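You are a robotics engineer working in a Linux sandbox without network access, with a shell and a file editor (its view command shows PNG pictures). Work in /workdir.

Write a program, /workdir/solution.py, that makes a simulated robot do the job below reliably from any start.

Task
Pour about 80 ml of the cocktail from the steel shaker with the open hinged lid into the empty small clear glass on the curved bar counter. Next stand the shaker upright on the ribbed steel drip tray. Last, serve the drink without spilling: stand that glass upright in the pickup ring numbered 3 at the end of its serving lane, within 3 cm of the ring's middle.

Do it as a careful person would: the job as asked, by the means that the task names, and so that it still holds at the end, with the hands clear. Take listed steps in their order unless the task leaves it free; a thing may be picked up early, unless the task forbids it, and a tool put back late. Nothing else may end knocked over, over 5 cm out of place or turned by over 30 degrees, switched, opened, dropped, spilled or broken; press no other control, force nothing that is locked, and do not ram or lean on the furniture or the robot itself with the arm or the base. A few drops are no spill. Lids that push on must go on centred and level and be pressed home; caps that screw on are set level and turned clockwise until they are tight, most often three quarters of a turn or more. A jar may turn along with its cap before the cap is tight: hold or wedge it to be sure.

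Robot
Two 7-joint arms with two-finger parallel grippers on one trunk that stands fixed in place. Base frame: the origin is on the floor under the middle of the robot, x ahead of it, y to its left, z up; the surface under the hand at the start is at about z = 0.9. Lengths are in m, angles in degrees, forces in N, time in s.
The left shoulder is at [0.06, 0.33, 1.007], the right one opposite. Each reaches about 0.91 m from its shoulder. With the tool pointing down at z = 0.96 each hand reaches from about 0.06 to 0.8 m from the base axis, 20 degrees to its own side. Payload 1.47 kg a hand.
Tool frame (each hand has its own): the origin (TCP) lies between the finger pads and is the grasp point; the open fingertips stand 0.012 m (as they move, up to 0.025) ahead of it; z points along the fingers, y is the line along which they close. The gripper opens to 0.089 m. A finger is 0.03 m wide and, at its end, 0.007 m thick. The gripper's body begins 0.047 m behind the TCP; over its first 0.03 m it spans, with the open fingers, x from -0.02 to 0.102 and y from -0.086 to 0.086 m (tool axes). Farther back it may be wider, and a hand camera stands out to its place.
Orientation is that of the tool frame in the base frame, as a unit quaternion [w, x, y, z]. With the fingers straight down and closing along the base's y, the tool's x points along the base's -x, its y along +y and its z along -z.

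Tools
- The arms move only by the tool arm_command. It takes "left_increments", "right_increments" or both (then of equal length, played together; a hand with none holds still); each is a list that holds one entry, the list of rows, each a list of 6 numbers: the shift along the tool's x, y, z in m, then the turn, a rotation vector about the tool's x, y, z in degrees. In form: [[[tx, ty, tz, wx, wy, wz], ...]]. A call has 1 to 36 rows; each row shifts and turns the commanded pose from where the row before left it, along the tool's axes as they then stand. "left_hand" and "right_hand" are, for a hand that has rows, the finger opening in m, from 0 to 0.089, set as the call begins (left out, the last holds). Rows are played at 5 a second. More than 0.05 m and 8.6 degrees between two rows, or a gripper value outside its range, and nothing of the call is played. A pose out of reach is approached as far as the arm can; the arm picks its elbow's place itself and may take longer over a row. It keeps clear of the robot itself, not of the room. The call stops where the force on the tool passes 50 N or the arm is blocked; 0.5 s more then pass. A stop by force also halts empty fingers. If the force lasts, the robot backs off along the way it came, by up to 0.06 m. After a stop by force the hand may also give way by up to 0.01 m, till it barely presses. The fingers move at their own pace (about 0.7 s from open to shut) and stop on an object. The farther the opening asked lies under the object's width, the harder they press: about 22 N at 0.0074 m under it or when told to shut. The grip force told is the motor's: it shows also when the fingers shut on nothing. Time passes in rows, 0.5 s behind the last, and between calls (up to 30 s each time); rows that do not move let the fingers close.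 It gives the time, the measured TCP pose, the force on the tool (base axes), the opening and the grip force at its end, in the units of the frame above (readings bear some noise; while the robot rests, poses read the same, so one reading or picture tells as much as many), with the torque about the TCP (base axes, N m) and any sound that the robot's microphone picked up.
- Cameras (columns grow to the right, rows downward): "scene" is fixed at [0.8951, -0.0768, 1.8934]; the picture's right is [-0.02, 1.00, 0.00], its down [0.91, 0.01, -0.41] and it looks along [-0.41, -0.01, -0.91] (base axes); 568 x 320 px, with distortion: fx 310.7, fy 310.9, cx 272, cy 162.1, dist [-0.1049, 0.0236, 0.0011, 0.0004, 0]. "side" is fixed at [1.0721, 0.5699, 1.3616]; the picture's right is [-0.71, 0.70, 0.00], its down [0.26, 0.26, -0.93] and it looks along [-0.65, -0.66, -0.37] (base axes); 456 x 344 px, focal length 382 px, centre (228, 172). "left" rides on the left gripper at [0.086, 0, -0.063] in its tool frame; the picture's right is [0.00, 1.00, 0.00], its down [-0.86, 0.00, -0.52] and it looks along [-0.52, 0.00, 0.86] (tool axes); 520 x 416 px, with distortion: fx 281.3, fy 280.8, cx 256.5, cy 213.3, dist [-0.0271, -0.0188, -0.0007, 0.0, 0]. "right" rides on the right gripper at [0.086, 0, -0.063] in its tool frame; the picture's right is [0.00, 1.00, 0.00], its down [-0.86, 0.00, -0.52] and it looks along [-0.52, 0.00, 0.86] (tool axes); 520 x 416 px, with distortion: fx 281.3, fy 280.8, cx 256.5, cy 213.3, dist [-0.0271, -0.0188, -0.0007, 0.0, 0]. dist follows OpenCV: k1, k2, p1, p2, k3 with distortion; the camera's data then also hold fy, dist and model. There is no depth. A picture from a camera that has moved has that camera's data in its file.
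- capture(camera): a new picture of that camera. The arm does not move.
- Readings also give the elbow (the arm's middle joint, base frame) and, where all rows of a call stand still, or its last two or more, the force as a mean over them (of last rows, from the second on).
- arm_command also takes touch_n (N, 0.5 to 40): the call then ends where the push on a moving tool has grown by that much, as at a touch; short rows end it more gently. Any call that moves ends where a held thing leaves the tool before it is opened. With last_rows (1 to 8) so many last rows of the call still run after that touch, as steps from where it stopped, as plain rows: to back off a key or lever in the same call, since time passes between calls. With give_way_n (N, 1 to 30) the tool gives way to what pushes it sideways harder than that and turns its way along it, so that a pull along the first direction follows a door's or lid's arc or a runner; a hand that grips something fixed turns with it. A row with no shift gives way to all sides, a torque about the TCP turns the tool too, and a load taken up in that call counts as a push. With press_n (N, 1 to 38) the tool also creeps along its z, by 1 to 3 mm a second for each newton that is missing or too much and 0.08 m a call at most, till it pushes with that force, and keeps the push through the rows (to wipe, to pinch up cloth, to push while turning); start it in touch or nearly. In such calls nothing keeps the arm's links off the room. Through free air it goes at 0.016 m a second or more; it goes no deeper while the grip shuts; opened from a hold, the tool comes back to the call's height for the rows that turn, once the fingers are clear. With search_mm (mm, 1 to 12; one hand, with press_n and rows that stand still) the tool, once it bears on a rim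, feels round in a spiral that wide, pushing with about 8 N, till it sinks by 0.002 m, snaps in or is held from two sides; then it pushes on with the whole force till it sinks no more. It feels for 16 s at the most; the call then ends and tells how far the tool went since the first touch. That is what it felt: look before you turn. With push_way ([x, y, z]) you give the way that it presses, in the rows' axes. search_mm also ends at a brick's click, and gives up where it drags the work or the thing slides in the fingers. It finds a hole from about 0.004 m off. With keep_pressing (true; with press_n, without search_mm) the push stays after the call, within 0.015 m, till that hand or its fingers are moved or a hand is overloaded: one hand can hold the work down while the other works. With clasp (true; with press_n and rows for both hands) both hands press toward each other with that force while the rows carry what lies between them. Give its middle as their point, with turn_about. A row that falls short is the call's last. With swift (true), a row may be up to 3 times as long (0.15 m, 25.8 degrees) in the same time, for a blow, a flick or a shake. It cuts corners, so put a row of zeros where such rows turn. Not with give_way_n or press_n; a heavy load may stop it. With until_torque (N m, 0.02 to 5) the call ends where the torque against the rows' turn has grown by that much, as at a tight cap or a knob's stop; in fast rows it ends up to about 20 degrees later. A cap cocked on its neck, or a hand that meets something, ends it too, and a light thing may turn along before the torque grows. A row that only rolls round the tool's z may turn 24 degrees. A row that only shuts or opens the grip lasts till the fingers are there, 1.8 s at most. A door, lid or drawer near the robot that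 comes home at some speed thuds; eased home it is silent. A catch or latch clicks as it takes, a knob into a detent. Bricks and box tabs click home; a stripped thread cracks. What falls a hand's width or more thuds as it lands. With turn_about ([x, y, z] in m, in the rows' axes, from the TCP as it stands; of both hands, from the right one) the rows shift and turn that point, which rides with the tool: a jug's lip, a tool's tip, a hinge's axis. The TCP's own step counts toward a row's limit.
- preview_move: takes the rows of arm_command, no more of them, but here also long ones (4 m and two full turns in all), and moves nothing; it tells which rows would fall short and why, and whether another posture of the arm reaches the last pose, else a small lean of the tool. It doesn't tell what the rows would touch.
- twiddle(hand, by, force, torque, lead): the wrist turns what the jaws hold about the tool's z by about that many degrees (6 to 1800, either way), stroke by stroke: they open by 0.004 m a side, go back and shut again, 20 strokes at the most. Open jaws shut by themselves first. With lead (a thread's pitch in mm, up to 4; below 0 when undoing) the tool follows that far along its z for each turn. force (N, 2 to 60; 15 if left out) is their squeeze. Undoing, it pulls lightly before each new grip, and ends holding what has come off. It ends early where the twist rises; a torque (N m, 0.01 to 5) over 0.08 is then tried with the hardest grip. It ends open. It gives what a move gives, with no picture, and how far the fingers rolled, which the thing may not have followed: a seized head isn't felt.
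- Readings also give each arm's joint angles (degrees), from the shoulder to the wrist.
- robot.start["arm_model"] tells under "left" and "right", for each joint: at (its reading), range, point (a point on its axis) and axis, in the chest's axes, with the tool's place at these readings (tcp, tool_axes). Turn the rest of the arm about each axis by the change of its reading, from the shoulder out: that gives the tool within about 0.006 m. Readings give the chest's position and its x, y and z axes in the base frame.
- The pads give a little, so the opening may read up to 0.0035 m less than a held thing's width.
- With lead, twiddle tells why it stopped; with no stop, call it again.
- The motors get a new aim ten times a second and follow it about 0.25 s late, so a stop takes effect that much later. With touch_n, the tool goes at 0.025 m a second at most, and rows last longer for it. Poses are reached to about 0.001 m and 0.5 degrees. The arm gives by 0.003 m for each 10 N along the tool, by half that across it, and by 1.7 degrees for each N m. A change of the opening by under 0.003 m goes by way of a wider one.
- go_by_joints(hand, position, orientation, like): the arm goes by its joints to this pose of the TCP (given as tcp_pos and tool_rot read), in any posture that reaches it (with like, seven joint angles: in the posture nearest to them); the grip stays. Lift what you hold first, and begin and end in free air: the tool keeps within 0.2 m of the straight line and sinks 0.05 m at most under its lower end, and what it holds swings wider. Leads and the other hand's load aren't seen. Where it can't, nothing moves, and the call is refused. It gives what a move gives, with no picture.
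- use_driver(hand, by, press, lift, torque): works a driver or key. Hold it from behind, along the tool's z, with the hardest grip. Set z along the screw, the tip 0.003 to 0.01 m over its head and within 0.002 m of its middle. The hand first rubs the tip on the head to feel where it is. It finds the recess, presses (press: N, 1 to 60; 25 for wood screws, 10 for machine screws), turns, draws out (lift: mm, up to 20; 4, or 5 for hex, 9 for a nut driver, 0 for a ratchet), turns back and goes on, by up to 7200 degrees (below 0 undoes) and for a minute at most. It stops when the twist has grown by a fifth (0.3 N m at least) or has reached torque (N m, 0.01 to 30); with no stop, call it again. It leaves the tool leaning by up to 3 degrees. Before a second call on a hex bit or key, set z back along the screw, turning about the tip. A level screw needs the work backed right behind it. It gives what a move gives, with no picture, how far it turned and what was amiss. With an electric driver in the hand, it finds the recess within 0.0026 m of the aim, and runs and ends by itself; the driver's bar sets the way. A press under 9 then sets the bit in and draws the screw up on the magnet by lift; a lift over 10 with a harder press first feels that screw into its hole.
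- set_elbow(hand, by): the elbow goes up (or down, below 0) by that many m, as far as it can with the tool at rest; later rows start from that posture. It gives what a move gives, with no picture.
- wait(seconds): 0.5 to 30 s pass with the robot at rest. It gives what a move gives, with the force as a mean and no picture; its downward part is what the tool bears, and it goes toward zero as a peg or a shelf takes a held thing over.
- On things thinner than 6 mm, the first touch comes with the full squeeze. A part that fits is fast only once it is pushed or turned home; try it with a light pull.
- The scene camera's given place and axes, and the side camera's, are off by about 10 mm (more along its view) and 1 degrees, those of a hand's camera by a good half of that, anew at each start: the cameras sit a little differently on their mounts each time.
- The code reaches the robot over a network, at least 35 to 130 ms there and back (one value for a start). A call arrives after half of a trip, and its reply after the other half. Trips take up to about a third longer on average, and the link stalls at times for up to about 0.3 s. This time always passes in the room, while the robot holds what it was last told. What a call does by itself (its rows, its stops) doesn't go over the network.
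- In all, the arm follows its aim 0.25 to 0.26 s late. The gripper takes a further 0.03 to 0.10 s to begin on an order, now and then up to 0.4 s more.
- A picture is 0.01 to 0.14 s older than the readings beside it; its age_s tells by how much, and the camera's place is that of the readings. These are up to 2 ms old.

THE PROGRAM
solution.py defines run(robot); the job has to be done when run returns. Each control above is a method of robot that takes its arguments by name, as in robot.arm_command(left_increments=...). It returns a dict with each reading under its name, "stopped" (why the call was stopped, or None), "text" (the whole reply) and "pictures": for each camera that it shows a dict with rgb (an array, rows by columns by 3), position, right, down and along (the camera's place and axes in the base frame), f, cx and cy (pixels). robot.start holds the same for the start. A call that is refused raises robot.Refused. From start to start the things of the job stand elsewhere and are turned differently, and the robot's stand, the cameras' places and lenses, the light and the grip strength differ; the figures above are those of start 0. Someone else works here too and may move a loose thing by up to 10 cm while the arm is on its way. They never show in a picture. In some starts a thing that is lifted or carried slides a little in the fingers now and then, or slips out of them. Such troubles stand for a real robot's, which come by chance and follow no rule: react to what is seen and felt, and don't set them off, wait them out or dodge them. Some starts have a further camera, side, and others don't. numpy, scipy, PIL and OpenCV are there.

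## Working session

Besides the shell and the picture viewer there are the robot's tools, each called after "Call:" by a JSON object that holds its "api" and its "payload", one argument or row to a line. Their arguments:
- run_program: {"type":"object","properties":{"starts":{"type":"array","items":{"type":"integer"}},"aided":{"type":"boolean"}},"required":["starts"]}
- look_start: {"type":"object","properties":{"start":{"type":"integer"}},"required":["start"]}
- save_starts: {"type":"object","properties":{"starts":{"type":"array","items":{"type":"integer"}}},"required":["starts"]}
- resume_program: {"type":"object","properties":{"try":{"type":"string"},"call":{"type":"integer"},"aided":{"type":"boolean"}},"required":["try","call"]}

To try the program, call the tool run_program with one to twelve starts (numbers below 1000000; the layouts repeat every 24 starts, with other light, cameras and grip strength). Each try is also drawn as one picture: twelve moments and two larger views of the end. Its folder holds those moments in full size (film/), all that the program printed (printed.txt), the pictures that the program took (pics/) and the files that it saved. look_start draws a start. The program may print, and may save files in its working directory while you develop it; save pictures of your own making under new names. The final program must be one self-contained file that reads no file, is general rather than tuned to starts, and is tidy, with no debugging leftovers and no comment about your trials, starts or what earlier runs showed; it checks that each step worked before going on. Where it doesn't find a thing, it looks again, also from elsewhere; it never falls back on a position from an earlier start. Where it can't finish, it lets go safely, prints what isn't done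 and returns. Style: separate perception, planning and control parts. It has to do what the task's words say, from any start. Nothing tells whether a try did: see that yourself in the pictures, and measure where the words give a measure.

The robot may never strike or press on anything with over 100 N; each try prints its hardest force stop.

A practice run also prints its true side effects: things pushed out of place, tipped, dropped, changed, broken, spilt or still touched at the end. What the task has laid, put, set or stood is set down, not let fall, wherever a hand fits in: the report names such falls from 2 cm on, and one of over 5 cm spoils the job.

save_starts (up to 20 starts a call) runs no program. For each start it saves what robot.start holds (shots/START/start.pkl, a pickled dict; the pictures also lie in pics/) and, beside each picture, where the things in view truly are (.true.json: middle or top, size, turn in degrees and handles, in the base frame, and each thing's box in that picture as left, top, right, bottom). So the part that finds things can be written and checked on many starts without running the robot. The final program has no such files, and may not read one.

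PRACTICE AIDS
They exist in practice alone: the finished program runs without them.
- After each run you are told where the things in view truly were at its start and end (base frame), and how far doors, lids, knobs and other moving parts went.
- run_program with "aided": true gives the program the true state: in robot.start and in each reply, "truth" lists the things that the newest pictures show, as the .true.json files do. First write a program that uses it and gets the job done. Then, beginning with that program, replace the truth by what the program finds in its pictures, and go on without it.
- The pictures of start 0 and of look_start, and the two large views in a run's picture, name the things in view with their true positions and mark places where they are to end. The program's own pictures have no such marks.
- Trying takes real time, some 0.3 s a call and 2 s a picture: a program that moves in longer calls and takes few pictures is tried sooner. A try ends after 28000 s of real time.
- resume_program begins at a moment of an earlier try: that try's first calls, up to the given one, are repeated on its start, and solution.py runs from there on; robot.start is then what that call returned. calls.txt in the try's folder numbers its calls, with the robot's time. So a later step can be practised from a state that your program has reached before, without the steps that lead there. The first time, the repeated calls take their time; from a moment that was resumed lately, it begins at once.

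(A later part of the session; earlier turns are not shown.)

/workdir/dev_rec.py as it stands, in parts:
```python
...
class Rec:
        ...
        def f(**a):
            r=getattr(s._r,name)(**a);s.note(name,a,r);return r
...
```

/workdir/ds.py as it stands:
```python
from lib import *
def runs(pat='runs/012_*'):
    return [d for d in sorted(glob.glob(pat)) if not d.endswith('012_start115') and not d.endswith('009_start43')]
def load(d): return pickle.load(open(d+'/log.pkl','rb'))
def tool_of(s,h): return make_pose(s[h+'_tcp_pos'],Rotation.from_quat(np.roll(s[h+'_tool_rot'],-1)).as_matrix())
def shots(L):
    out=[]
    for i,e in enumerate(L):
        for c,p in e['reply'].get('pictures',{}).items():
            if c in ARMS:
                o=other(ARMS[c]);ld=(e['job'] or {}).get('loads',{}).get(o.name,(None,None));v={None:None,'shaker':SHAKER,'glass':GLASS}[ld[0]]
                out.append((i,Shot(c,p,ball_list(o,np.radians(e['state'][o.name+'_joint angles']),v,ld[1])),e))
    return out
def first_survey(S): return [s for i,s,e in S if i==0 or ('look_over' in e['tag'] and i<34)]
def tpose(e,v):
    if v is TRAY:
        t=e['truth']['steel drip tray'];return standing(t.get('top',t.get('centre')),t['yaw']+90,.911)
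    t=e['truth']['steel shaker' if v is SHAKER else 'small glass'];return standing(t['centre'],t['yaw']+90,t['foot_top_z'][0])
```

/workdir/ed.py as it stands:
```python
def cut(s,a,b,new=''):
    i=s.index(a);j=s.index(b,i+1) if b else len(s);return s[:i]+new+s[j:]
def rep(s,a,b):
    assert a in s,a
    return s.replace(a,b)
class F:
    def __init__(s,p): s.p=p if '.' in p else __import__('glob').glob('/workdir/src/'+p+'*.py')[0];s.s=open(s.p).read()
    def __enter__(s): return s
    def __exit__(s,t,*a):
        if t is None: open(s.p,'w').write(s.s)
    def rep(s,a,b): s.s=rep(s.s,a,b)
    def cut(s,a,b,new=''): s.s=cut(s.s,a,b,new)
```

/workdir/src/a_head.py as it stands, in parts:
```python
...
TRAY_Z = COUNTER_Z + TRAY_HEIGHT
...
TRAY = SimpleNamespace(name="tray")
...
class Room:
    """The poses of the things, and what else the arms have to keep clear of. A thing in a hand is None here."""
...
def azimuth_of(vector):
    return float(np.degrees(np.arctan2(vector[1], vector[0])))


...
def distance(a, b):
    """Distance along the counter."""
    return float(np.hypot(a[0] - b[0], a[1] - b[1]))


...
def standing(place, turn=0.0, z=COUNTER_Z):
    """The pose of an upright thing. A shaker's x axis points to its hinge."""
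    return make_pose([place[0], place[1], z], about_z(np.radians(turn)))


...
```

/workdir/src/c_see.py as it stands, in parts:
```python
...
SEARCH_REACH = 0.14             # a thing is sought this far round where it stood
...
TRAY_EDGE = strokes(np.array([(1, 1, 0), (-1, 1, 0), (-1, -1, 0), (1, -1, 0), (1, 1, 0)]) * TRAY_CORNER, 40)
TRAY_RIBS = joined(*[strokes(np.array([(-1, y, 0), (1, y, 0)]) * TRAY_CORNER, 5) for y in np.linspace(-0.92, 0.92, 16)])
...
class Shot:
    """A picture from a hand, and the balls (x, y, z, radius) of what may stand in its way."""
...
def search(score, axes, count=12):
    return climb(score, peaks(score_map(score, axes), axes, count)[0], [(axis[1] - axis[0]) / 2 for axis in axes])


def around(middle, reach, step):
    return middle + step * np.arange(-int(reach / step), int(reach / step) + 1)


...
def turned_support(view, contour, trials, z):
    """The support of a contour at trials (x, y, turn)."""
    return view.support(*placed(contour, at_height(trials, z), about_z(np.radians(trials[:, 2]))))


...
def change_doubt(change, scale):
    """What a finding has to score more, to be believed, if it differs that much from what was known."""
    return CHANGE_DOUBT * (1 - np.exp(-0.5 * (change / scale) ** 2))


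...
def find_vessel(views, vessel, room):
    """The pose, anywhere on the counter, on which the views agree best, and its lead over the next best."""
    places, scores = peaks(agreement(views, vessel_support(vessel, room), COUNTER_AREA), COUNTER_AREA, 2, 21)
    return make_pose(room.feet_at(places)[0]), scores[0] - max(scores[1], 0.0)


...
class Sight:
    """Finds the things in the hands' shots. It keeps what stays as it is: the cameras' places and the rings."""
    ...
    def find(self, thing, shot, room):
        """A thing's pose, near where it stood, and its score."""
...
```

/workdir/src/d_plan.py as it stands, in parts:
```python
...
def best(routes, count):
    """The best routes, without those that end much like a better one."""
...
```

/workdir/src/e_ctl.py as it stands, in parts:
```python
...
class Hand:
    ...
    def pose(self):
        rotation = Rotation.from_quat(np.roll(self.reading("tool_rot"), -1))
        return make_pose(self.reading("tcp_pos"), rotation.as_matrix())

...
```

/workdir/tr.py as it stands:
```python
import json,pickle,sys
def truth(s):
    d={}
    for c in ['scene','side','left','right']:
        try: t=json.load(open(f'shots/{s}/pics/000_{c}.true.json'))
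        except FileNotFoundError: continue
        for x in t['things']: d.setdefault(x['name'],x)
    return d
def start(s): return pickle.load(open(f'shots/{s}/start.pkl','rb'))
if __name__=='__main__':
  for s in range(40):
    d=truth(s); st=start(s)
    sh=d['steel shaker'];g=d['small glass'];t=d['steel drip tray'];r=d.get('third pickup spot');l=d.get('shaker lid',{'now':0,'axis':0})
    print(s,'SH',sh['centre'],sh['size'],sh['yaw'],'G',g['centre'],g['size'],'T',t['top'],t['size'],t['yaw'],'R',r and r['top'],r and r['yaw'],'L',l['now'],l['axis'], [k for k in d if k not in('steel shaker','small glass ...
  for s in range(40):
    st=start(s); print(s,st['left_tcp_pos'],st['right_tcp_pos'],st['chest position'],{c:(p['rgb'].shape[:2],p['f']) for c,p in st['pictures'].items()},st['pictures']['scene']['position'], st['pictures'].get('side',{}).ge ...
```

```bash
cd /workdir && cat src/d_plan.py
```

```text
# ======================================================================================
# Planning: candidate ways are played through on the arm model, and the roomiest is taken
# ======================================================================================

LEAST_MARGIN = 0.006            # a way with less room than this is not taken
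ENOUGH_MARGIN = 0.014
GOOD_MARGIN = 0.02
AMPLE_MARGIN = 0.03
TALLEST_Z = 1.165               # the top of the shaker's open lid
STANDOFF = 0.08                 # the open hand comes down this far before a thing
HOVER_Z = 1.23
CARRY_HEIGHT = 0.022
LIFTED_Z = COUNTER_Z + TRAY_HEIGHT / 2 + CARRY_HEIGHT
MIDFIELD = (0.68, 0.04)         # both arms work with ease here
MOST_TILT = 88.0
# The pouring lip, by tilt: how far it stays short of the glass's middle, and its height.
LIP_TILTS = (0.0, 15.0, 30.0, 45.0, 60.0, 75.0, MOST_TILT)
LIP_SHORT = (0.100, 0.082, 0.062, 0.038, 0.019, 0.013, 0.013)
LIP_HEIGHT = (0.197, 0.190, 0.178, 0.159, 0.135, 0.112, 0.105)


@dataclass(frozen=True)
class Route:
    """A way for one arm: its first and last posture, its legs by name, its least margin."""
    arm: Arm
    first: np.ndarray
    last: np.ndarray
    grip: np.ndarray = None         # the held thing's pose in the tool frame
    margin: float = 1.0
    cost: float = 0.0
    legs: dict = field(default_factory=dict)
    pour: "Pour" = None

    @property
    def merit(self):
        return min(self.margin, AMPLE_MARGIN) - self.cost


@dataclass(frozen=True)
class Pour:
    """Tipping the shaker sideways over a glass, about its lip."""
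    glass: np.ndarray
    toward: float                   # azimuth to which it tips
    turn: float                     # azimuth of its hinge while it is upright

    def shaker_pose(self, tilt):
        ahead = heading(self.toward)
        tipping = Rotation.from_rotvec(np.cross(UP, ahead) * np.radians(tilt)).as_matrix()
        lip = (self.glass[:3, 3] - ahead * np.interp(tilt, LIP_TILTS, LIP_SHORT)
               + UP * np.interp(tilt, LIP_TILTS, LIP_HEIGHT))
        foot = lip - tipping @ (ahead * SHAKER.rim_radius + UP * SHAKER.height)
        return make_pose(foot, tipping @ about_z(np.radians(self.turn)))


def gap_to_cylinder(points, pose, radius, low, high):
    local = (points - pose[:3, 3]) @ pose[:3, :3]
    out = np.hypot(local[..., 0], local[..., 1]) - radius
    over = np.maximum(local[..., 2] - high, low - local[..., 2])
    return np.hypot(np.maximum(out, 0), np.maximum(over, 0)) + np.minimum(np.maximum(out, over), 0)


def gap_to_lid(points, shaker):
    lid = shaker @ LID
    gap = gap_to_cylinder(points, lid, LID_RADIUS, -0.003, 0.003)
    for knob in transform(lid, [(-0.049, 0, 0), (0.05, 0, 0)]):
        gap = np.minimum(gap, np.linalg.norm(points - knob, axis=-1) - 0.012)
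    return gap


def body_balls(arm, q, vessel=None, grip=None):
    """Centres and radii of the balls of an arm and what it holds."""
    centres, radii = arm.balls(q), BALL_RADII
    if vessel is not None:
        load = vessel.balls
        centres = np.concatenate([centres, transform(arm.pose(q) @ grip, load[:, :3])], -2)
        radii = np.r_[radii, load[:, 3]]
    return centres, radii


def room_margin(arm, q, room, load=None, grip=None, near=None):
    """The least free room at each posture. near is a vessel that the jaws or the load may come to."""
    centres, radii = body_balls(arm, q, load, grip)
    own = len(BALL_RADII)
    links, hand = centres[..., :own, :], centres[..., own - HAND_BALLS:, :]
    gaps = [links[..., 2] - COUNTER_Z - radii[:own],
            np.maximum(links[..., 2] - room.unseen_z, 0.3 - links[..., 0]) - radii[:own],
            np.hypot(centres[..., 0], centres[..., 1]) - 0.05 - radii,
            np.hypot(*np.moveaxis(hand[..., :2] - arm.shoulder[:2], -1, 0)) - 0.08 - radii[own - HAND_BALLS:],
            0.002 * np.degrees(np.minimum(q - JOINT_LOW, JOINT_HIGH - q))]
    if room.tray is not None:
        gaps.append(gap_to_cylinder(links, room.tray, 0.12, -TRAY_HEIGHT, 0.0) - radii[:own])
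    for vessel in (SHAKER, GLASS):
        pose = getattr(room, vessel.name)
        if pose is not None:
            gap = gap_to_cylinder(centres, pose, vessel.rim_radius, 0.0, vessel.height) - radii
            gaps.append(gap[..., :own if load else own - JAW_BALLS] + 0.008 if vessel is near else gap)
    if room.shaker is not None:
        gaps.append(gap_to_lid(centres, room.shaker) - radii + 0.006 * (near is SHAKER))
    if room.other_arm is not None:
        theirs = room.other_arm[:, :3]
        square = (centres ** 2).sum(-1)[..., None] - 2 * centres @ theirs.T + (theirs ** 2).sum(-1)
        gaps.append((np.sqrt(np.maximum(square, 0)) - room.other_arm[:, 3]).min(-1) - radii - 0.025)
    return np.min([gap.min(-1) for gap in gaps], 0)


def postures_along(arm, first, keys):
    """The postures and misses of an arm that follows key poses (n, keys, 4, 4) from the postures."""
    keys = np.concatenate([arm.pose(first)[:, None], keys], 1)
    poses = []
    for a, b in zip(keys.swapaxes(0, 1)[:-1], keys.swapaxes(0, 1)[1:]):
        steps = max(1, int(np.ceil(span(a, b, 0.025, 6.0).max())))
        poses.append(blend(a[:, None], b[:, None], np.tile(np.arange(1, steps + 1) / steps, (len(a), 1))))
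    return arm.follow(first, np.concatenate(poses, 1))


def play_through(arm, first, keys, room, **load):
    """The last postures and the least margins along key poses. Wild swings, misses and full stretch count as tight."""
    q, miss = postures_along(arm, first, keys)
    jump = np.degrees(np.abs(np.diff(np.concatenate([first[:, None], q], 1), axis=1)).max(2))
    bend = np.degrees(q[..., 3] - JOINT_LOW[3])
    margins = [room_margin(arm, q, room, **load), 0.003 * (25 - jump), 0.06 - 30 * miss, 0.001 * bend]
    return q[:, -1], np.min(margins, (0, 2))


def extend(name, options, room, load=None, near=None):
    """Lengthen routes of one arm by a leg each. options are (route, key poses); the fit ones remain."""
    if not options:
        return []
    routes = [route for route, _ in options]
    grip = np.array([route.grip for route in routes])[:, None] if load else None
    last, margin = play_through(routes[0].arm, np.array([route.last for route in routes]),
                                np.array([keys for _, keys in options]), room, load=load, grip=grip, near=near)
    return [replace(route, last=q, margin=min(route.margin, m), legs={**route.legs, name: keys})
            for (route, keys), q, m in zip(options, last, margin) if m > LEAST_MARGIN]


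def best(routes, count):
    """The best routes, without those that end much like a better one."""
    kept = []
    for route in sorted(routes, key=lambda r: -r.merit):
        if all(np.abs(route.last - k.last).max() > 0.2 or np.abs(route.grip - k.grip).max() > 0.2 for k in kept):
            kept.append(route)
            if len(kept) == count:
                break
    return kept


def yaw_of(tool):
    return azimuth_of(np.cross(UP, tool[:3, 1]))


def standoff(vessel, pose, yaw):
    """How far before a vessel the open hand comes down or goes up: farther where the lid leans its way."""
    return STANDOFF + 0.06 * max(-pose[:3, 0] @ heading(yaw), 0.0) * (vessel is SHAKER)


def way_out(tool, vessel, pose):
    """Key poses from a grasp back and up to free air."""
    back = shifted(tool, -standoff(vessel, pose, yaw_of(tool)) * heading(yaw_of(tool)))
    return [back, shifted(back, UP * (HOVER_Z - back[2, 3]))]


def within_reach(arm, place):
    return 0.25 < distance(place, arm.shoulder) < 0.91


def plan_pick(arm, vessel, room, shunned, count=16):
    """Routes that begin in free air, in a posture of their own choice, and end at a grasp."""
    pose = getattr(room, vessel.name)
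    if not within_reach(arm, pose[:3, 3]):
        return []
    outward, options = azimuth_of(pose[:3, 3] - arm.shoulder), []
    for aside in np.r_[-90:-30:10, -30:31:6, 40:91:10]:
        tool = vessel.grasp_pose(pose, outward + aside)
        out = way_out(tool, vessel, pose)
        if any(span(out[1], hover, 0.02, 11.0) < 1 for hover in shunned):
            continue
        for q in arm.postures(tool, np.arange(-105, 106, 15)):
            cost = 2e-5 * abs(aside) + 4e-5 * np.degrees(abs(q[2]) + 0.5 * abs(q[4]))
            if room_margin(arm, q, room, near=vessel) > LEAST_MARGIN:
                options.append((Route(arm, q, q, np.linalg.inv(tool) @ pose, cost=cost), out))
    backward = extend("out", options, room, near=vessel)
    return best([replace(r, first=r.last, last=r.first, legs={}) for r in backward], count)


def plan_pick_from(arm, q, vessel, room):
    """Routes to a grasp from above the thing. A swing round it on the way down changes the posture."""
    pose, yaw, options = getattr(room, vessel.name), yaw_of(arm.pose(q)), []
    for aside, swing in product((-12, -6, 0, 6, 12), (-30, -15, 0, 15, 30)):
        tool = vessel.grasp_pose(pose, yaw + aside)
        above = way_out(vessel.grasp_pose(pose, yaw + aside + swing), vessel, pose)[1]
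        route = Route(arm, q, q, np.linalg.inv(tool) @ pose, cost=1e-4 * (abs(aside) + abs(swing)))
        options.append((route, [above, way_out(tool, vessel, pose)[0], tool]))
    return best(extend("in", options, room, near=vessel), 12)


def carry_options(route, goal):
    """Ways to bring a held thing to a tool pose: low over the counter, straight or round a bend, or higher up."""
    start = route.arm.pose(route.last)
    foot = (start @ route.grip)[2, 3]
    lifted = shifted(start, UP * max(LIFTED_Z - foot, 0.0))
    middle = blend(lifted, goal, np.array(0.5))
    across = heading(azimuth_of(goal[:3, 3] - start[:3, 3]) + 90.0)
    ways = [(0.02 * abs(bend), [shifted(middle, across * bend), goal]) for bend in (0.0, -0.1, 0.1, -0.2, 0.2)]
    ways.append((0.012, [shifted(pose, UP * 0.085) for pose in (lifted, goal)]))
    return [(replace(route, cost=route.cost + cost), [lifted, *way, goal]) for cost, way in ways]


def turned_for(route, place, aside):
    """The held thing's turn at a place when the hand points that far aside of straight out."""
    tool = route.arm.pose(route.last)
    yaw = azimuth_of(np.asarray(place[:2]) - route.arm.shoulder[:2]) + aside
    return yaw, azimuth_of((tool @ route.grip)[:3, 0]) + yaw - yaw_of(tool)


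def asides_at(arm, place):
    reach = distance(place, arm.shoulder)
    return np.linspace(-1, 1, 5) * np.interp(reach, [0.4, 0.6, 0.8, 0.9], [75, 50, 32, 12])


def reachable(arm, tool):
    return len(arm.postures(tool, np.arange(-150, 151, 30))) > 0


def plan_place(routes, vessel, goals, room, count=16):
    """Go on from holding a thing to standing it at one of the goals (x, y, z) and leaving it."""
    options, room = [], room.without(vessel)
    for route in routes:
        for rank, goal in enumerate(goals):
            if not within_reach(route.arm, goal):
                continue
            for aside in asides_at(route.arm, goal):
                turn = turned_for(route, goal, aside)[1]
                tool = standing(goal, turn, goal[2] + CARRY_HEIGHT) @ np.linalg.inv(route.grip)
                if reachable(route.arm, tool):
                    cost = route.cost + 2e-5 * abs(aside) + 0.004 * min(rank, 1)
                    options += carry_options(replace(route, cost=cost), tool)
    carried = best(extend("carry", options, room, load=vessel), 40)
    lowered = extend("lower", [(r, [shifted(r.legs["carry"][-1], -UP * CARRY_HEIGHT)]) for r in carried],
                     room, load=vessel)
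    leaving = [(r, way_out(r.legs["lower"][0], vessel, r.legs["lower"][0] @ r.grip)) for r in lowered]
    return best(extend("leave", leaving, room), count)


def plan_pour(routes, room, count=6):
    """Go on from holding the shaker to pouring, over a side away from the lid, and back upright."""
    options, room, place = [], room.without(SHAKER), room.glass[:3, 3]
    for route in routes:
        for aside in asides_at(route.arm, place):
            yaw, turn = turned_for(route, place, aside)
            for side in (-90.0, 90.0):
                from_hinge = abs(wrapped(yaw + side - turn))
                pour = Pour(room.glass, yaw + side, turn)
                ends = [pour.shaker_pose(tilt) @ np.linalg.inv(route.grip) for tilt in (0.0, MOST_TILT)]
                if from_hinge > 80.0 and all(reachable(route.arm, tool) for tool in ends):
                    options += carry_options(replace(route, pour=pour, cost=route.cost + 2e-5 * abs(aside)), ends[0])
    ready = best(extend("bring", options, room, load=SHAKER), 60)
    there_and_back = LIP_TILTS[1:] + LIP_TILTS[-2::-1]
    tipping = [(r, [r.pour.shaker_pose(tilt) @ np.linalg.inv(r.grip) for tilt in there_and_back]) for r in ready]
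    return best(extend("tip", tipping, room, load=SHAKER, near=GLASS), count)


def ball_list(arm, q, vessel=None, grip=None):
    """Balls (x, y, z, radius) of an arm and its load, over all the given postures."""
    centres, radii = body_balls(arm, q, vessel, grip)
    return np.concatenate([centres, np.broadcast_to(radii[:, None], centres.shape[:-1] + (1,))], -1).reshape(-1, 4)


PLAIN_BOWS = np.radians([(swing, lift, 0, fold, 0, wrist, 0) for lift, fold, swing, wrist
                         in product((0, -14, -30), (0, 25, -20), (0, 25, -25), (0, -30, 30))])


def random_bows(seed):
    return np.radians(np.random.default_rng(seed).normal(0.0, 28.0, (400, 7)))


def plan_transit(arm, q, goal, room, bows):
    """Postures, a short way apart, that lead an empty hand to the goal by one of the bows; None if none is free."""
    share = np.linspace(0, 1, 61)[:, None]
    ways = q + (goal - q) * share + bows[:, None] * np.sin(np.pi * share)
    margins = room_margin(arm, ways, room)
    wanted = np.minimum(margins[:, :1] + 0.3 * share.T, 0.05)
    shortfall = np.maximum(wanted - margins, 0.0)
    choice = int(np.argmin(shortfall.max(1) + shortfall.mean(1) + 0.006 * np.abs(bows).sum(1)))
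    if margins[choice].min() < min(LEAST_MARGIN, margins[choice, 0] - 0.003):
        return None
    way, poses = ways[choice], arm.pose(ways[choice])
    strides = np.maximum(np.abs(np.diff(way, axis=0)).max(1) / np.radians(32), span(poses[:-1], poses[1:], 0.3, 40.0))
    length = np.r_[0.0, np.cumsum(strides)]
    marks = np.linspace(0, length[-1], int(np.ceil(length[-1])) + 1)[1:]
    return np.array([np.interp(marks, length, angles) for angles in way.T]).T


def easy_posture(arm, tool):
    options = arm.postures(tool, range(-60, 61, 15))
    options = options[room_margin(arm, options, Room()) > GOOD_MARGIN] if len(options) else options
    return min(options, key=lambda q: np.abs(q[[0, 2, 4, 6]]).sum(), default=None)


def parked(arm):
    return easy_posture(arm, make_pose([0.42, 0.62 * arm.side, 1.3], tool_axes(25.0 * arm.side, 35.0)))


def view_pose(target, yaw, down, reach):
    """The tool pose at which the hand's camera looks at the target from that far."""
    axes = tool_axes(yaw, down + 6.0 - CAMERA_TILT)
    eye = target - reach * (heading(yaw) * np.cos(np.radians(down)) - UP * np.sin(np.radians(down)))
    return make_pose(eye - axes @ CAMERA_PLACE, axes)


def hidden_share(eye, points, balls):
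    """The share of the points that the balls hide from the eye."""
    rays, offsets = points - eye, balls[:, :3] - eye
    along = np.clip(rays @ offsets.T / (rays ** 2).sum(1)[:, None], 0.0, 1.0)
    gaps = np.linalg.norm(along[..., None] * rays[:, None] - offsets, axis=-1) - balls[:, 3]
    return float((gaps.min(1) < 0).mean())


def plan_looks(arm, q, points, room, screens):
    """Postures at different places, best first, from which a hand sees the points past each set of balls."""
    target, options, eyes = points.mean(0), [], []
    outward = azimuth_of(target - arm.shoulder)
    for aside, down, reach in product(range(-90, 91, 22), (35, 48, 61), (0.26, 0.34, 0.44, 0.56)):
        tool = view_pose(target, outward + aside, down, reach)
        eye = transform(tool, [CAMERA_PLACE])[0]
        if tool[2, 3] > 1.06:
            cost = 0.5 * sum(hidden_share(eye, points, balls) for balls in screens) + reach + 0.004 * abs(down - 48)
            for posture in arm.postures(tool, (-80, -50, -15, 15, 50, 80)):
                effort = np.abs(posture - q).max() + 0.5 * np.abs(posture[[2, 4]]).sum()
                options.append((cost + 0.05 * effort, posture, eye))
    for _, posture, eye in sorted(options, key=lambda option: option[0]):
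        if all(np.linalg.norm(eye - e) > 0.1 for e in eyes) and room_margin(arm, posture, room) > AMPLE_MARGIN:
            eyes.append(eye)
            yield posture


def tray_goals(tray):
    """Where the shaker may stand on the tray, the middle first."""
    offsets = [(0, 0), (0.025, 0.015), (0.025, -0.015), (-0.025, 0.015), (-0.025, -0.015)]
    return transform(tray, [(x, y, 0.0) for x, y in offsets])


def is_free(spot, room, vessel, elbow_room=0.0):
    """Whether a vessel may stand there for a while: off the tray, and clear of the other vessel."""
    neighbour = getattr(room, fellow(vessel).name)
    return (room.tray_overlap(spot) < -0.036 - elbow_room
            and distance(spot, neighbour[:3, 3]) > 0.09 + 1.6 * elbow_room)


def free_spots(room, rings, vessel, near):
    spots = at_height(grid(np.arange(0.56, 0.81, 0.06), np.arange(-0.24, 0.37, 0.06)), COUNTER_Z)
    return sorted((spot for spot in spots
                   if is_free(spot, room, vessel, 0.044) and all(distance(spot, ring) > 0.09 for ring in rings)),
                  key=lambda spot: distance(spot, near))


@dataclass(frozen=True)
class Step:
    """Pick a vessel up, pour from it if so told, and stand it at one of the goals."""
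    vessel: Vessel
    route: Route
    goals: np.ndarray
    pours: bool = False

    @property
    def to_tray(self):
        return self.goals[0][2] > COUNTER_Z + TRAY_HEIGHT / 2

    def outcome(self, room):
        return room.having(self.vessel, self.route.legs["lower"][0] @ self.route.grip)


def continue_step(routes, vessel, goals, room, pours):
    """The steps, best first, that go on from a grasp."""
    if pours:
        routes = plan_pour(routes, room)
    found = plan_place(routes, vessel, goals[:1], room)
    if len(goals) > 1 and not (found and found[0].margin > GOOD_MARGIN):
        found = plan_place(routes, vessel, goals, room)
    return [Step(vessel, route, goals, pours) for route in found]


def roomiest(chains):
    """The first roomy chain of steps, else the best of the first few."""
    def margin(steps):
        return min(step.route.margin for step in steps)

    found = []
    for steps in islice(filter(None, chains), 4):
        found.append(steps)
        if margin(steps) > ENOUGH_MARGIN:
            break
    return max(found, key=lambda steps: margin(steps) - 0.004 * len(steps), default=[])


class Planner:
    """Chooses arms and chains of steps. Where one step can't do it, a vessel is first stood elsewhere."""

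    def __init__(self, rings, ring):
        self.rings, self.ring, self.picks, self.shunned = rings, ring, {}, []

    def shun(self, step):
        """Don't try this way to the vessel again."""
        self.shunned.append(step.route.arm.pose(step.route.first))
        self.picks.clear()

    def steps(self, room, vessel, goals, pours=False):
        """The ways in which either arm can do a step, best first."""
        steps = []
        for arm in ARMS.values():
            if within_reach(arm, goals[0]) and (not pours or within_reach(arm, room.glass[:3, 3])):
                key = (arm.name, vessel.name, room.shaker.tobytes(), room.glass.tobytes())
                if key not in self.picks:
                    self.picks[key] = plan_pick(arm, vessel, room, self.shunned)
                steps += continue_step(self.picks[key], vessel, goals, room, pours)
        return sorted(steps, key=lambda step: -step.route.merit)

    def then_serve(self, steps, room):
        """One of these steps with the shaker that leaves the way free for the glass, and the step that serves."""
        def chains():
            tried = []
            for step in steps:
                after = step.outcome(room)
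                if all(span(after.shaker, pose, 0.04, 12.0) > 1 for pose in tried):
                    tried.append(after.shaker)
                    serve = self.serve_at_once(after)
                    yield serve and [step] + serve

        return roomiest(chains())

    def detours(self, room, direct, vessel, near):
        """Chains that first stand a vessel at a free spot."""
        for spot in free_spots(room, self.rings, vessel, near)[:10]:
            first = self.steps(room, vessel, spot[None])[:1]
            rest = first and direct(first[0].outcome(room))
            yield rest and first + rest

    def with_detours(self, room, direct, *detours):
        return roomiest(chain([direct(room)], *(self.detours(room, direct, *detour) for detour in detours)))

    def pour_at_once(self, room):
        if distance(room.glass[:3, 3], self.ring) < 0.06:
            return []
        return self.then_serve(self.steps(room, SHAKER, tray_goals(room.tray), pours=True), room)

    def stow_at_once(self, room):
        return self.then_serve(self.steps(room, SHAKER, tray_goals(room.tray)), room)

    def serve_at_once(self, room):
        return self.steps(room, GLASS, self.ring[None])[:1]

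    def pouring(self, room):
        return self.with_detours(room, self.pour_at_once, (GLASS, MIDFIELD), (SHAKER, (0.62, 0.25)))

    def stowing(self, room):
        return (self.with_detours(room, self.stow_at_once, (SHAKER, (0.62, 0.0)), (GLASS, MIDFIELD))
                or self.steps(room, SHAKER, tray_goals(room.tray))[:1])

    def serving(self, room):
        """Where the shaker bars the way, it is stood on the tray anew."""
        return (self.with_detours(room, self.serve_at_once, (GLASS, MIDFIELD), (GLASS, room.glass[:3, 3]))
                or self.stow_at_once(room))
```

```bash
cd /workdir && cat dev_rec.py dev_aided.py lib.py q8.py; ls; ls runs | tail -60
```

```text
import pickle,time,traceback
np.set_printoptions(precision=3,suppress=True,linewidth=200)
TRUTH={}
class Rec:
    def __init__(s,robot):
        s._r=robot;s.start=robot.start;s.Refused=robot.Refused;s.log=[];s.last=robot.start;s.seen={};s.note('start',{},robot.start)
    def note(s,name,a,r):
        t=r.get('truth',[]);t=t['things'] if isinstance(t,dict) else t
        for x in t:
            if x['name']=='steel drip tray' and 'centre' in x and any(y['name']==x['name'] and 'top' in y for y in t): continue
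            TRUTH[x['name']]=x
        if 'left_tcp_pos' in r: s.last=r
        f=traceback.extract_stack(limit=8)
        tag='>'.join(x.name for x in f if x.name not in('note','call','f','play','<genexpr>','run','do','achieve','_run','perform','view'))
        s.log.append(dict(name=name,args=a,reply={k:v for k,v in r.items() if k not in('text','arm_model')},tag=tag,state={k:v for k,v in s.last.items() if k not in('pictures','text','truth','arm_model')},truth=dict(TRUTH),job=JOBSTATE()))
        if name=='go_by_joints':
            e=np.array(r[a['hand']+'_joint angles'])-a['like']
            if np.abs(e).max()>14: print('JOINTS off',len(s.log)-1,np.round(a['like']),e.round())
        if r.get('stopped') and 'lower_to' not in tag: print('STOP',len(s.log)-1,tag,r['stopped'])
    def __getattr__(s,name):
        def f(**a):
            r=getattr(s._r,name)(**a);s.note(name,a,r);return r
        return f
_JOB=[]
def JOBSTATE():
    if not _JOB: return None
    j=_JOB[0];return dict(shaker=j.room.shaker,glass=j.room.glass,tray=j.room.tray,ring=j.planner and j.planner.ring,loads={n:(h.load and h.load.name,h.grip) for n,h in j.hands.items()})
_init=Job.__init__
def _i(s,r): _init(s,r);_JOB[:]=[s]
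Job.__init__=_i
_perform=Job.perform
def _p(s,step):
    print('t=%.0f call %d step'%(s.link.readings['time_s'],len(s.link.robot.log)),step.vessel.name,step.route.arm.name,'pours' if step.pours else '',step.goals[0],'m %.3f'%step.route.margin);return _perform(s,step)
Job.perform=_p
_note=PourGauge.note_weight
def _n(s,w,t):
    a=s.poured;_note(s,w,t);print('  gauge w0 %.0f: expected %.0f, weighed %.0f -> %.0f'%(s.state[1],a,s.state[1]-w,s.poured))
PourGauge.note_weight=_n
_notel=PourGauge.note_level
def _l(s,a):
    _notel(s,a);print('  level %.1f -> %.1f (bias %.1f)'%(a,s.poured,s.state[2]))
PourGauge.note_level=_l
_bel=believed
SCORES=[]
def believed(f,least):
    t=traceback.extract_stack(limit=2)[0].name;r=_bel(f,least)
    if _JOB: SCORES.append((len(_JOB[0].link.robot.log)-1,t,float(f[1]),least,f[0]))
    if r is None and t not in('find',) or t=='survey': print('  score' if r is not None else '  LOW',_JOB and len(_JOB[0].link.robot.log)-1,t,'%.2f'%f[1])
    return r
_find=Sight.find
def _f(s,v,shot,room):
    P,sc=_find(s,v,shot,room);i=len(_JOB[0].link.robot.log)-1;SCORES.append((i,v.name,float(sc),0,P));d=distance(P[:3,3],getattr(room,v.name)[:3,3])
    if 'confirm' in [x.name for x in traceback.extract_stack(limit=2)]: return P,sc
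    if sc<.1 or d>.012: print('  find',i,v.name,'score %.2f shift %.0f'%(sc,d*1000))
    return P,sc
Sight.find=_f
_run=run
def run(robot):
    TRUTH.clear();_JOB.clear();r=Rec(robot);t=time.time();c=time.process_time()
    try: _run(r)
    except Exception: traceback.print_exc(file=__import__('sys').stdout)
    print('sim %.0f s, real %.0f s, cpu %.0f s, %d calls'%(r.last['time_s'],time.time()-t,time.process_time()-c,len(r.log)))
    pickle.dump(r.log,open('log.pkl','wb'));pickle.dump(SCORES,open('scores.pkl','wb'));z=_JOB[0].sight;pickle.dump((z.offsets,z.rings,z.ring),open('sight.pkl','wb'))
class Sight:
    offsets={}
    def true(s,v):
        if v is TRAY:
            t=TRUTH['steel drip tray'];return standing(t.get('top',t.get('centre')),t['yaw']+90,.911)
        t=TRUTH['steel shaker' if v is SHAKER else 'small glass'];return standing(t['centre'],t['yaw']+90,t['foot_top_z'][0])
    def survey(s,shots,ml):
        r=np.array(TRUTH['third pickup spot']['top']);s.ring=standing(r);s.rings=[standing(r+np.array([0,.3*k,0])) for k in(-1,0,1,2)]
        return Room(s.true(SHAKER),s.true(GLASS),s.true(TRAY),ml)
    def find(s,v,shot,room): return s.true(v),1
    def shows_place(s,*a): return True
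    def level(s,*a): return None
    def held(s,v,shot,grip,ml): return grip
import glob,sys,time,pickle
for _f in sorted(glob.glob('/workdir/src/*.py')): exec(compile(open(_f).read(),_f,'exec'))
np.set_printoptions(precision=4,suppress=True,linewidth=200)
from tr import truth,start
def true_room(s):
    d=truth(s);sh=d['steel shaker'];r=np.array(d['third pickup spot']['top'])
    room=Room(standing(sh['centre'],sh['yaw']+90),standing(d['small glass']['centre']),standing(d['steel drip tray']['top'],0,.911))
    return room,[r+np.array([0,.3*k,0]) for k in(-1,0,1,2)],r
"""findings drawn: python q8.py RUN name i0 i1"""
from ds import *;from cam import gam;from mont import *
d,name,a,b=sys.argv[1],sys.argv[2],int(sys.argv[3]),int(sys.argv[4])
L=load(d);S={i:s for i,s,e in shots(L)};z=Sight();z.offsets,z.rings,z.ring=pickle.load(open(d+'/sight.pkl','rb'));SC=pickle.load(open(d+'/scores.pkl','rb'));ims=[];lab=[]
for i,t,sc,_,P in SC:
    if t==name and a<=i<=b:
        f=z.view(S[i],Room(),None);im=gam(f.rgb).copy();im[f.depth<np.linalg.norm(f.eye-P[:3,3]),1]//=2
        pts=TRAY_EDGE[0] if name=='tray' else np.vstack([circle(v.rim_radius,v.height,20)[0] for v in [{'glass':GLASS,'shaker':SHAKER}[name]]]+[circle(.029,0,12)[0]])
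        for u,v in zip(*f.pixels(f.local(transform(P,pts)))):
            if abs(u)<2000 and abs(v)<2000: cv2.circle(im,(int(u),int(v)),1,(0,0,255),-1)
        ims.append(im);lab.append('%d %.2f'%(i,sc));print(i,S[i].hand,L[i]['tag'][-30:],'%.2f'%sc,P[:3,3])
cv2.imwrite('v/a.png',mont(ims[:12],3,labels=lab[:12]))
amt.py
build.py
cal.pkl
cam.py
ctl.py
d1.py
dev_aided.py
dev_rec.py
dev_x1.py
ds.py
e1.py
e2.py
e3.py
e4.py
e5.py
ed.py
f1.py
f2.py
f3.py
f4.py
f5.py
f6.py
g1.py
g2.py
g3.py
g4.py
g5.py
g6.py
g7.py
h1.py
h2.py
h3.py
h4.py
held.pkl
inh.py
k0.py
k1.py
k2.py
k3.py
k4.py
k5.py
k6.py
k7.py
k8.py
kin.py
l1.py
lan.pkl
lg.py
lib.py
lint.py
log.pkl
lv.py
mc.py
mock.py
mock0.py
mont.py
o0.txt
o1.txt
o2.txt
off.pkl
p1.out
p1.py
p2.py
p3.py
pics
q1.py
q2.py
q3.py
q4.py
q5.py
q6.py
q7.py
q8.py
runs
s1.py
s2.py
s3.py
sh.py
sh2.py
shots
solution.py
src
start0
sv.py
tr.py
v
views.pkl
wn.py
012_start102
012_start103
012_start104
012_start107
012_start108
012_start115
012_start117
012_start96
012_start97
012_start98
012_start99
013_start125
013_start129
013_start130
013_start133
013_start134
013_start135
013_start136
013_start137
013_start138
013_start140
013_start142
013_start143
014_start200
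014_start201
014_start202
014_start203
014_start204
014_start205
014_start206
014_start207
014_start208
014_start209
014_start210
014_start211
015_start212
015_start213
015_start214
015_start215
015_start216
015_start217
015_start218
015_start219
015_start220
015_start221
015_start222
015_start234
016_start212
017_start300
017_start301
017_start302
017_start303
017_start304
017_start305
017_start306
017_start307
017_start308
017_start309
017_start310
017_start311
```

```bash
cd /workdir && cat ds.py && cat > t1.py <<'E'
"""collect tray looks"""
from ds import *
import glob
out=[]
for d in sorted(glob.glob('runs/01[3457]_*')):
    L=load(d);S={i:s for i,s,e in shots(L)};z=pickle.load(open(d+'/sight.pkl','rb'));SC=pickle.load(open(d+'/scores.pkl','rb'))
    for i,t,sc,_,P in SC:
        if t=='tray':
            j=L[i]['job'];out.append((d,i,S[i],z,j,sc,P,L[i]['tag']))
            print(d,i,'%.2f'%sc,'shift %.0f'%(1000*distance(P[:3,3],j['tray'][:3,3])),L[i]['tag'][-30:])
pickle.dump([(d,i,(s.hand,s.picture,s.screens),z,j,sc,P,tag) for d,i,s,z,j,sc,P,tag in out],open('trays.pkl','wb'))
E
OMP_NUM_THREADS=1 python t1.py
```

```text
from lib import *
def runs(pat='runs/012_*'):
    return [d for d in sorted(glob.glob(pat)) if not d.endswith('012_start115') and not d.endswith('009_start43')]
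def load(d): return pickle.load(open(d+'/log.pkl','rb'))
def tool_of(s,h): return make_pose(s[h+'_tcp_pos'],Rotation.from_quat(np.roll(s[h+'_tool_rot'],-1)).as_matrix())
def shots(L):
    out=[]
    for i,e in enumerate(L):
        for c,p in e['reply'].get('pictures',{}).items():
            if c in ARMS:
                o=other(ARMS[c]);ld=(e['job'] or {}).get('loads',{}).get(o.name,(None,None));v={None:None,'shaker':SHAKER,'glass':GLASS}[ld[0]]
                out.append((i,Shot(c,p,ball_list(o,np.radians(e['state'][o.name+'_joint angles']),v,ld[1])),e))
    return out
def first_survey(S): return [s for i,s,e in S if i==0 or ('look_over' in e['tag'] and i<34)]
def tpose(e,v):
    if v is TRAY:
        t=e['truth']['steel drip tray'];return standing(t.get('top',t.get('centre')),t['yaw']+90,.911)
    t=e['truth']['steel shaker' if v is SHAKER else 'small glass'];return standing(t['centre'],t['yaw']+90,t['foot_top_z'][0])
runs/013_start125 153 0.51 shift 7 _p>carry>watch>shot
runs/013_start125 156 0.30 shift 1 _p>carry>has_moved>shot
runs/013_start129 88 0.45 shift 2 _p>carry>watch>shot
runs/013_start129 91 0.37 shift 1 _p>carry>has_moved>shot
runs/013_start130 111 0.41 shift 2 _p>carry>watch>shot
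runs/013_start130 114 0.34 shift 8 _p>carry>has_moved>shot
runs/013_start133 79 0.44 shift 7 _p>carry>watch>shot
runs/013_start133 82 0.38 shift 1 _p>carry>has_moved>shot
runs/013_start134 91 0.46 shift 6 _p>carry>watch>shot
runs/013_start135 90 0.24 shift 6 _p>carry>watch>shot
runs/013_start136 89 0.46 shift 9 _p>carry>watch>shot
runs/013_start136 92 0.39 shift 0 _p>carry>has_moved>shot
runs/013_start137 92 0.14 shift 10 _p>carry>watch>shot
runs/013_start137 95 0.11 shift 2 _p>carry>watch>shot
runs/013_start138 181 0.35 shift 3 _p>carry>watch>shot
runs/013_start138 184 0.24 shift 4 _p>carry>has_moved>shot
runs/013_start140 87 0.32 shift 9 _p>carry>watch>shot
runs/013_start140 90 0.29 shift 1 _p>carry>has_moved>shot
runs/013_start142 107 0.32 shift 37 _p>carry>watch>shot
runs/013_start142 109 0.47 shift 2 _p>carry>watch>shot
runs/013_start143 85 0.52 shift 4 _p>carry>watch>shot
runs/013_start143 88 0.39 shift 0 _p>carry>has_moved>shot
runs/014_start200 110 0.45 shift 6 _p>carry>watch>shot
runs/014_start200 113 0.35 shift 5 _p>carry>has_moved>shot
runs/014_start201 98 0.47 shift 0 _p>carry>watch>shot
runs/014_start201 101 0.37 shift 0 _p>carry>has_moved>shot
runs/014_start202 116 0.38 shift 11 _p>carry>watch>shot
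runs/014_start202 119 0.35 shift 2 _p>carry>has_moved>shot
runs/014_start203 133 0.49 shift 3 _p>carry>watch>shot
runs/014_start203 136 0.38 shift 1 _p>carry>has_moved>shot
runs/014_start204 112 0.40 shift 7 _p>carry>watch>shot
runs/014_start204 115 0.37 shift 2 _p>carry>has_moved>shot
runs/014_start205 108 0.45 shift 5 _p>carry>watch>shot
runs/014_start205 111 0.34 shift 5 _p>carry>has_moved>shot
runs/014_start206 92 0.42 shift 3 _p>carry>watch>shot
runs/014_start206 95 0.35 shift 0 _p>carry>has_moved>shot
runs/014_start207 83 0.24 shift 11 _p>carry>watch>shot
runs/014_start207 86 0.22 shift 1 _p>carry>has_moved>shot
runs/014_start208 119 0.43 shift 4 _p>carry>watch>shot
runs/014_start208 122 0.32 shift 1 _p>carry>has_moved>shot
runs/014_start209 106 0.09 shift 7 _p>carry>watch>shot
runs/014_start209 109 0.15 shift 9 _p>carry>watch>shot
runs/014_start209 112 0.31 shift 1 _p>carry>has_moved>shot
runs/014_start210 114 0.43 shift 4 _p>carry>watch>shot
runs/014_start210 117 0.34 shift 6 _p>carry>has_moved>shot
runs/014_start211 112 0.48 shift 3 _p>carry>watch>shot
runs/014_start211 115 0.41 shift 1 _p>carry>has_moved>shot
runs/015_start212 93 0.39 shift 9 _p>carry>watch>shot
runs/015_start212 96 0.35 shift 1 _p>carry>has_moved>shot
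runs/015_start213 114 0.44 shift 9 _p>carry>watch>shot
runs/015_start213 117 0.38 shift 5 _p>carry>has_moved>shot
runs/015_start214 74 0.45 shift 3 _p>carry>watch>shot
runs/015_start214 77 0.32 shift 2 _p>carry>has_moved>shot
runs/015_start215 84 0.48 shift 5 _p>carry>watch>shot
runs/015_start215 87 0.40 shift 1 _p>carry>has_moved>shot
runs/015_start216 121 0.36 shift 4 _p>carry>watch>shot
runs/015_start216 124 0.31 shift 2 _p>carry>has_moved>shot
runs/015_start217 93 0.42 shift 4 _p>carry>watch>shot
runs/015_start217 96 0.27 shift 7 _p>carry>has_moved>shot
runs/015_start218 93 0.34 shift 2 _p>carry>watch>shot
runs/015_start218 96 0.25 shift 5 _p>carry>has_moved>shot
runs/015_start219 94 0.47 shift 4 _p>carry>watch>shot
runs/015_start219 97 0.37 shift 1 _p>carry>has_moved>shot
runs/015_start220 97 0.46 shift 12 _p>carry>watch>shot
runs/015_start220 100 0.36 shift 1 _p>carry>has_moved>shot
runs/015_start221 99 0.50 shift 7 _p>carry>watch>shot
runs/015_start221 102 0.37 shift 7 _p>carry>has_moved>shot
runs/015_start222 88 0.47 shift 3 _p>carry>watch>shot
runs/015_start222 91 0.37 shift 2 _p>carry>has_moved>shot
runs/015_start234 119 0.38 shift 3 _p>carry>watch>shot
runs/015_start234 122 0.29 shift 7 _p>carry>has_moved>shot
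runs/017_start300 125 -0.04 shift 119 _p>carry>watch>shot
runs/017_start300 128 0.30 shift 3 _p>carry>watch>shot
runs/017_start300 132 0.24 shift 5 _p>carry>has_moved>shot
runs/017_start301 86 0.44 shift 11 _p>carry>watch>shot
runs/017_start301 90 0.33 shift 1 _p>carry>has_moved>shot
runs/017_start302 110 0.49 shift 6 _p>carry>watch>shot
runs/017_start302 114 0.36 shift 5 _p>carry>has_moved>shot
runs/017_start303 89 0.27 shift 5 _p>carry>watch>shot
runs/017_start303 93 0.26 shift 9 _p>carry>has_moved>shot
runs/017_start304 102 0.52 shift 3 _p>carry>watch>shot
runs/017_start304 106 0.40 shift 1 _p>carry>has_moved>shot
runs/017_start305 104 0.15 shift 9 _p>carry>watch>shot
runs/017_start305 107 0.10 shift 10 _p>carry>watch>shot
runs/017_start305 111 0.29 shift 6 _p>carry>has_moved>shot
runs/017_start306 111 0.42 shift 2 _p>carry>watch>shot
runs/017_start306 115 0.32 shift 1 _p>carry>has_moved>shot
runs/017_start307 111 0.47 shift 1 _p>carry>watch>shot
runs/017_start307 115 0.39 shift 2 _p>carry>has_moved>shot
runs/017_start308 80 0.35 shift 6 _p>carry>watch>shot
runs/017_start308 84 0.28 shift 12 _p>carry>has_moved>shot
runs/017_start309 126 0.43 shift 9 _p>carry>watch>shot
runs/017_start309 130 0.37 shift 5 _p>carry>has_moved>shot
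runs/017_start310 104 0.05 shift 44 _p>carry>watch>shot
runs/017_start310 110 0.24 shift 43 _p>carry>watch>shot
runs/017_start310 114 0.34 shift 1 _p>carry>has_moved>shot
runs/017_start311 86 0.42 shift 9 _p>carry>watch>shot
runs/017_start311 90 0.37 shift 6 _p>carry>has_moved>shot
```

```bash
cd /workdir && cp -r src src_017 && cat > e6.py <<'E'
from ed import F
with F('c') as f:
    f.cut('def find_tray(views','def find_vessel(views','''def tray_support(views, contour, trials):
    return sum(turned_support(view, contour, trials, TRAY_Z) for view in views)


def fit_tray(views, x, y, turn):
    """The tray's pose and score, by its ribs and its edge, near a rough pose."""
    found, scores = search(
        lambda trials: (2 * tray_support(views, TRAY_RIBS, trials) + tray_support(views, TRAY_EDGE, trials)) / 3,
        [around(x, 0.06, 0.004), around(y, 0.06, 0.004), around(turn, 8.0, 2.5)], 6)
    return standing(found[0], found[0][2], TRAY_Z), scores[0]


def find_tray(views, middle, reach):
    """The tray's pose and score, from where its ribs show best."""
    axes = [around(middle[0], reach[0], 0.02), around(middle[1], reach[1], 0.02), np.arange(-90.0, 90.0, 15.0)]
    return fit_tray(views, *search(partial(tray_support, views, TRAY_RIBS), axes, 3)[0][0])


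def find_tray_again(view, old):
    """The tray's pose and score in one view: where it stood, or else round there."""
    findings = (fit_tray([view], *old[:2, 3], azimuth_of(old[:, 0])),
                find_tray([view], old[:2, 3], (SEARCH_REACH, SEARCH_REACH)))
    return max(((pose, score - change_doubt(distance(pose[:3, 3], old[:3, 3]), 0.02)) for pose, score in findings),
               key=lambda finding: finding[1])


''')
    f.cut('''            pose, score = find_tray([view], room.tray''','''        pose, score = find_vessel_again''','''            return find_tray_again(view, room.tray)
''')
E
python e6.py; cat > t2.py <<'E'
from ds import *
T=pickle.load(open('trays.pkl','rb'))
for d,i,s,z,j,sc,P,tag in T:
    if len(sys.argv)>1 and sc>.3 and distance(P[:3,3],j['tray'][:3,3])<.015: continue
    S=Sight();S.offsets,S.rings,S.ring=z
    held=[v[0] for v in j['loads'].values()]
    room=Room(None if 'shaker' in held else j['shaker'],j['glass'],j['tray'],80)
    t=time.time();Q,s2=S.find(TRAY,Shot(*s),room)
    print(d,i,'%.2f -> %.2f'%(sc,s2),'shift %.0f -> %.0f'%(1000*distance(P[:3,3],j['tray'][:3,3]),1000*distance(Q[:3,3],j['tray'][:3,3])),'%.1f s'%(time.time()-t),Q[:2,3],j['tray'][:2,3])
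E
OMP_NUM_THREADS=1 python t2.py 1; grep -n -i tray runs/013_start142/printed.txt; python - <<'E'
from ds import *
L=load('runs/013_start142')
last=None
for i,e in enumerate(L):
    t=e['truth'].get('steel drip tray')
    if t:
        p=np.array(t.get('top',t.get('centre')))
        if last is None or np.abs(p-last).max()>.002: print(i,p,t['yaw'],e['tag'])
        last=p
E
```

```text
runs/013_start135 90 0.24 -> 0.24 shift 6 -> 6 0.8 s [ 0.515 -0.278] [ 0.5115 -0.2735]
runs/013_start137 92 0.14 -> 0.16 shift 10 -> 7 0.8 s [ 0.3768 -0.202 ] [ 0.3753 -0.2085]
runs/013_start137 95 0.11 -> 0.12 shift 2 -> 2 0.8 s [ 0.3765 -0.2171] [ 0.377  -0.2186]
runs/013_start138 184 0.24 -> 0.24 shift 4 -> 3 0.8 s [ 0.5063 -0.3017] [ 0.5098 -0.3017]
runs/013_start140 90 0.29 -> 0.29 shift 1 -> 1 0.9 s [ 0.5164 -0.2833] [ 0.5159 -0.2828]
runs/013_start142 107 0.32 -> 0.32 shift 37 -> 37 0.8 s [ 0.6934 -0.3061] [ 0.7304 -0.3031]
runs/014_start207 83 0.24 -> 0.24 shift 11 -> 11 0.8 s [ 0.5195 -0.27  ] [ 0.509  -0.2705]
runs/014_start207 86 0.22 -> 0.22 shift 1 -> 1 0.8 s [ 0.519  -0.2705] [ 0.5195 -0.27  ]
runs/014_start209 106 0.09 -> 0.09 shift 7 -> 7 0.8 s [ 0.3795 -0.203 ] [ 0.375  -0.2085]
runs/014_start209 109 0.15 -> 0.15 shift 9 -> 9 0.8 s [ 0.38  -0.201] [ 0.375  -0.2085]
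runs/015_start217 96 0.27 -> 0.27 shift 7 -> 7 0.8 s [ 0.5095 -0.135 ] [ 0.5085 -0.1285]
runs/015_start218 96 0.25 -> 0.25 shift 5 -> 5 0.9 s [ 0.508  -0.0715] [ 0.51   -0.0665]
runs/015_start234 122 0.29 -> 0.29 shift 7 -> 7 0.9 s [ 0.514 -0.293] [ 0.5095 -0.299 ]
runs/017_start300 125 -0.04 -> 0.25 shift 119 -> 9 0.8 s [ 0.6095 -0.1985] [ 0.6085 -0.2075]
runs/017_start300 132 0.24 -> 0.24 shift 5 -> 5 0.9 s [ 0.6075 -0.2   ] [ 0.609  -0.2045]
runs/017_start303 89 0.27 -> 0.27 shift 5 -> 5 0.8 s [ 0.5025 -0.2685] [ 0.5065 -0.2715]
runs/017_start303 93 0.26 -> 0.27 shift 9 -> 4 0.8 s [ 0.506 -0.268] [ 0.5025 -0.2685]
runs/017_start305 104 0.15 -> 0.15 shift 9 -> 9 0.8 s [ 0.3745 -0.2015] [ 0.3785 -0.2095]
runs/017_start305 107 0.10 -> 0.10 shift 10 -> 6 0.8 s [ 0.3755 -0.204 ] [ 0.3785 -0.2095]
runs/017_start305 111 0.29 -> 0.29 shift 6 -> 6 0.8 s [ 0.3735 -0.2065] [ 0.3785 -0.2095]
runs/017_start308 84 0.28 -> 0.28 shift 12 -> 12 0.9 s [ 0.5155 -0.282 ] [ 0.504  -0.2815]
runs/017_start310 104 0.05 -> 0.25 shift 44 -> 9 0.9 s [ 0.6965 -0.3015] [ 0.6885 -0.3065]
runs/017_start310 110 0.24 -> 0.24 shift 43 -> 43 0.8 s [ 0.6895 -0.306 ] [ 0.7325 -0.301 ]
20:  find 107 tray score 0.32 shift 37
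0 [ 0.691 -0.31   0.91 ] -90.0 _run_module_as_main>_run_code><module>>__init__
```

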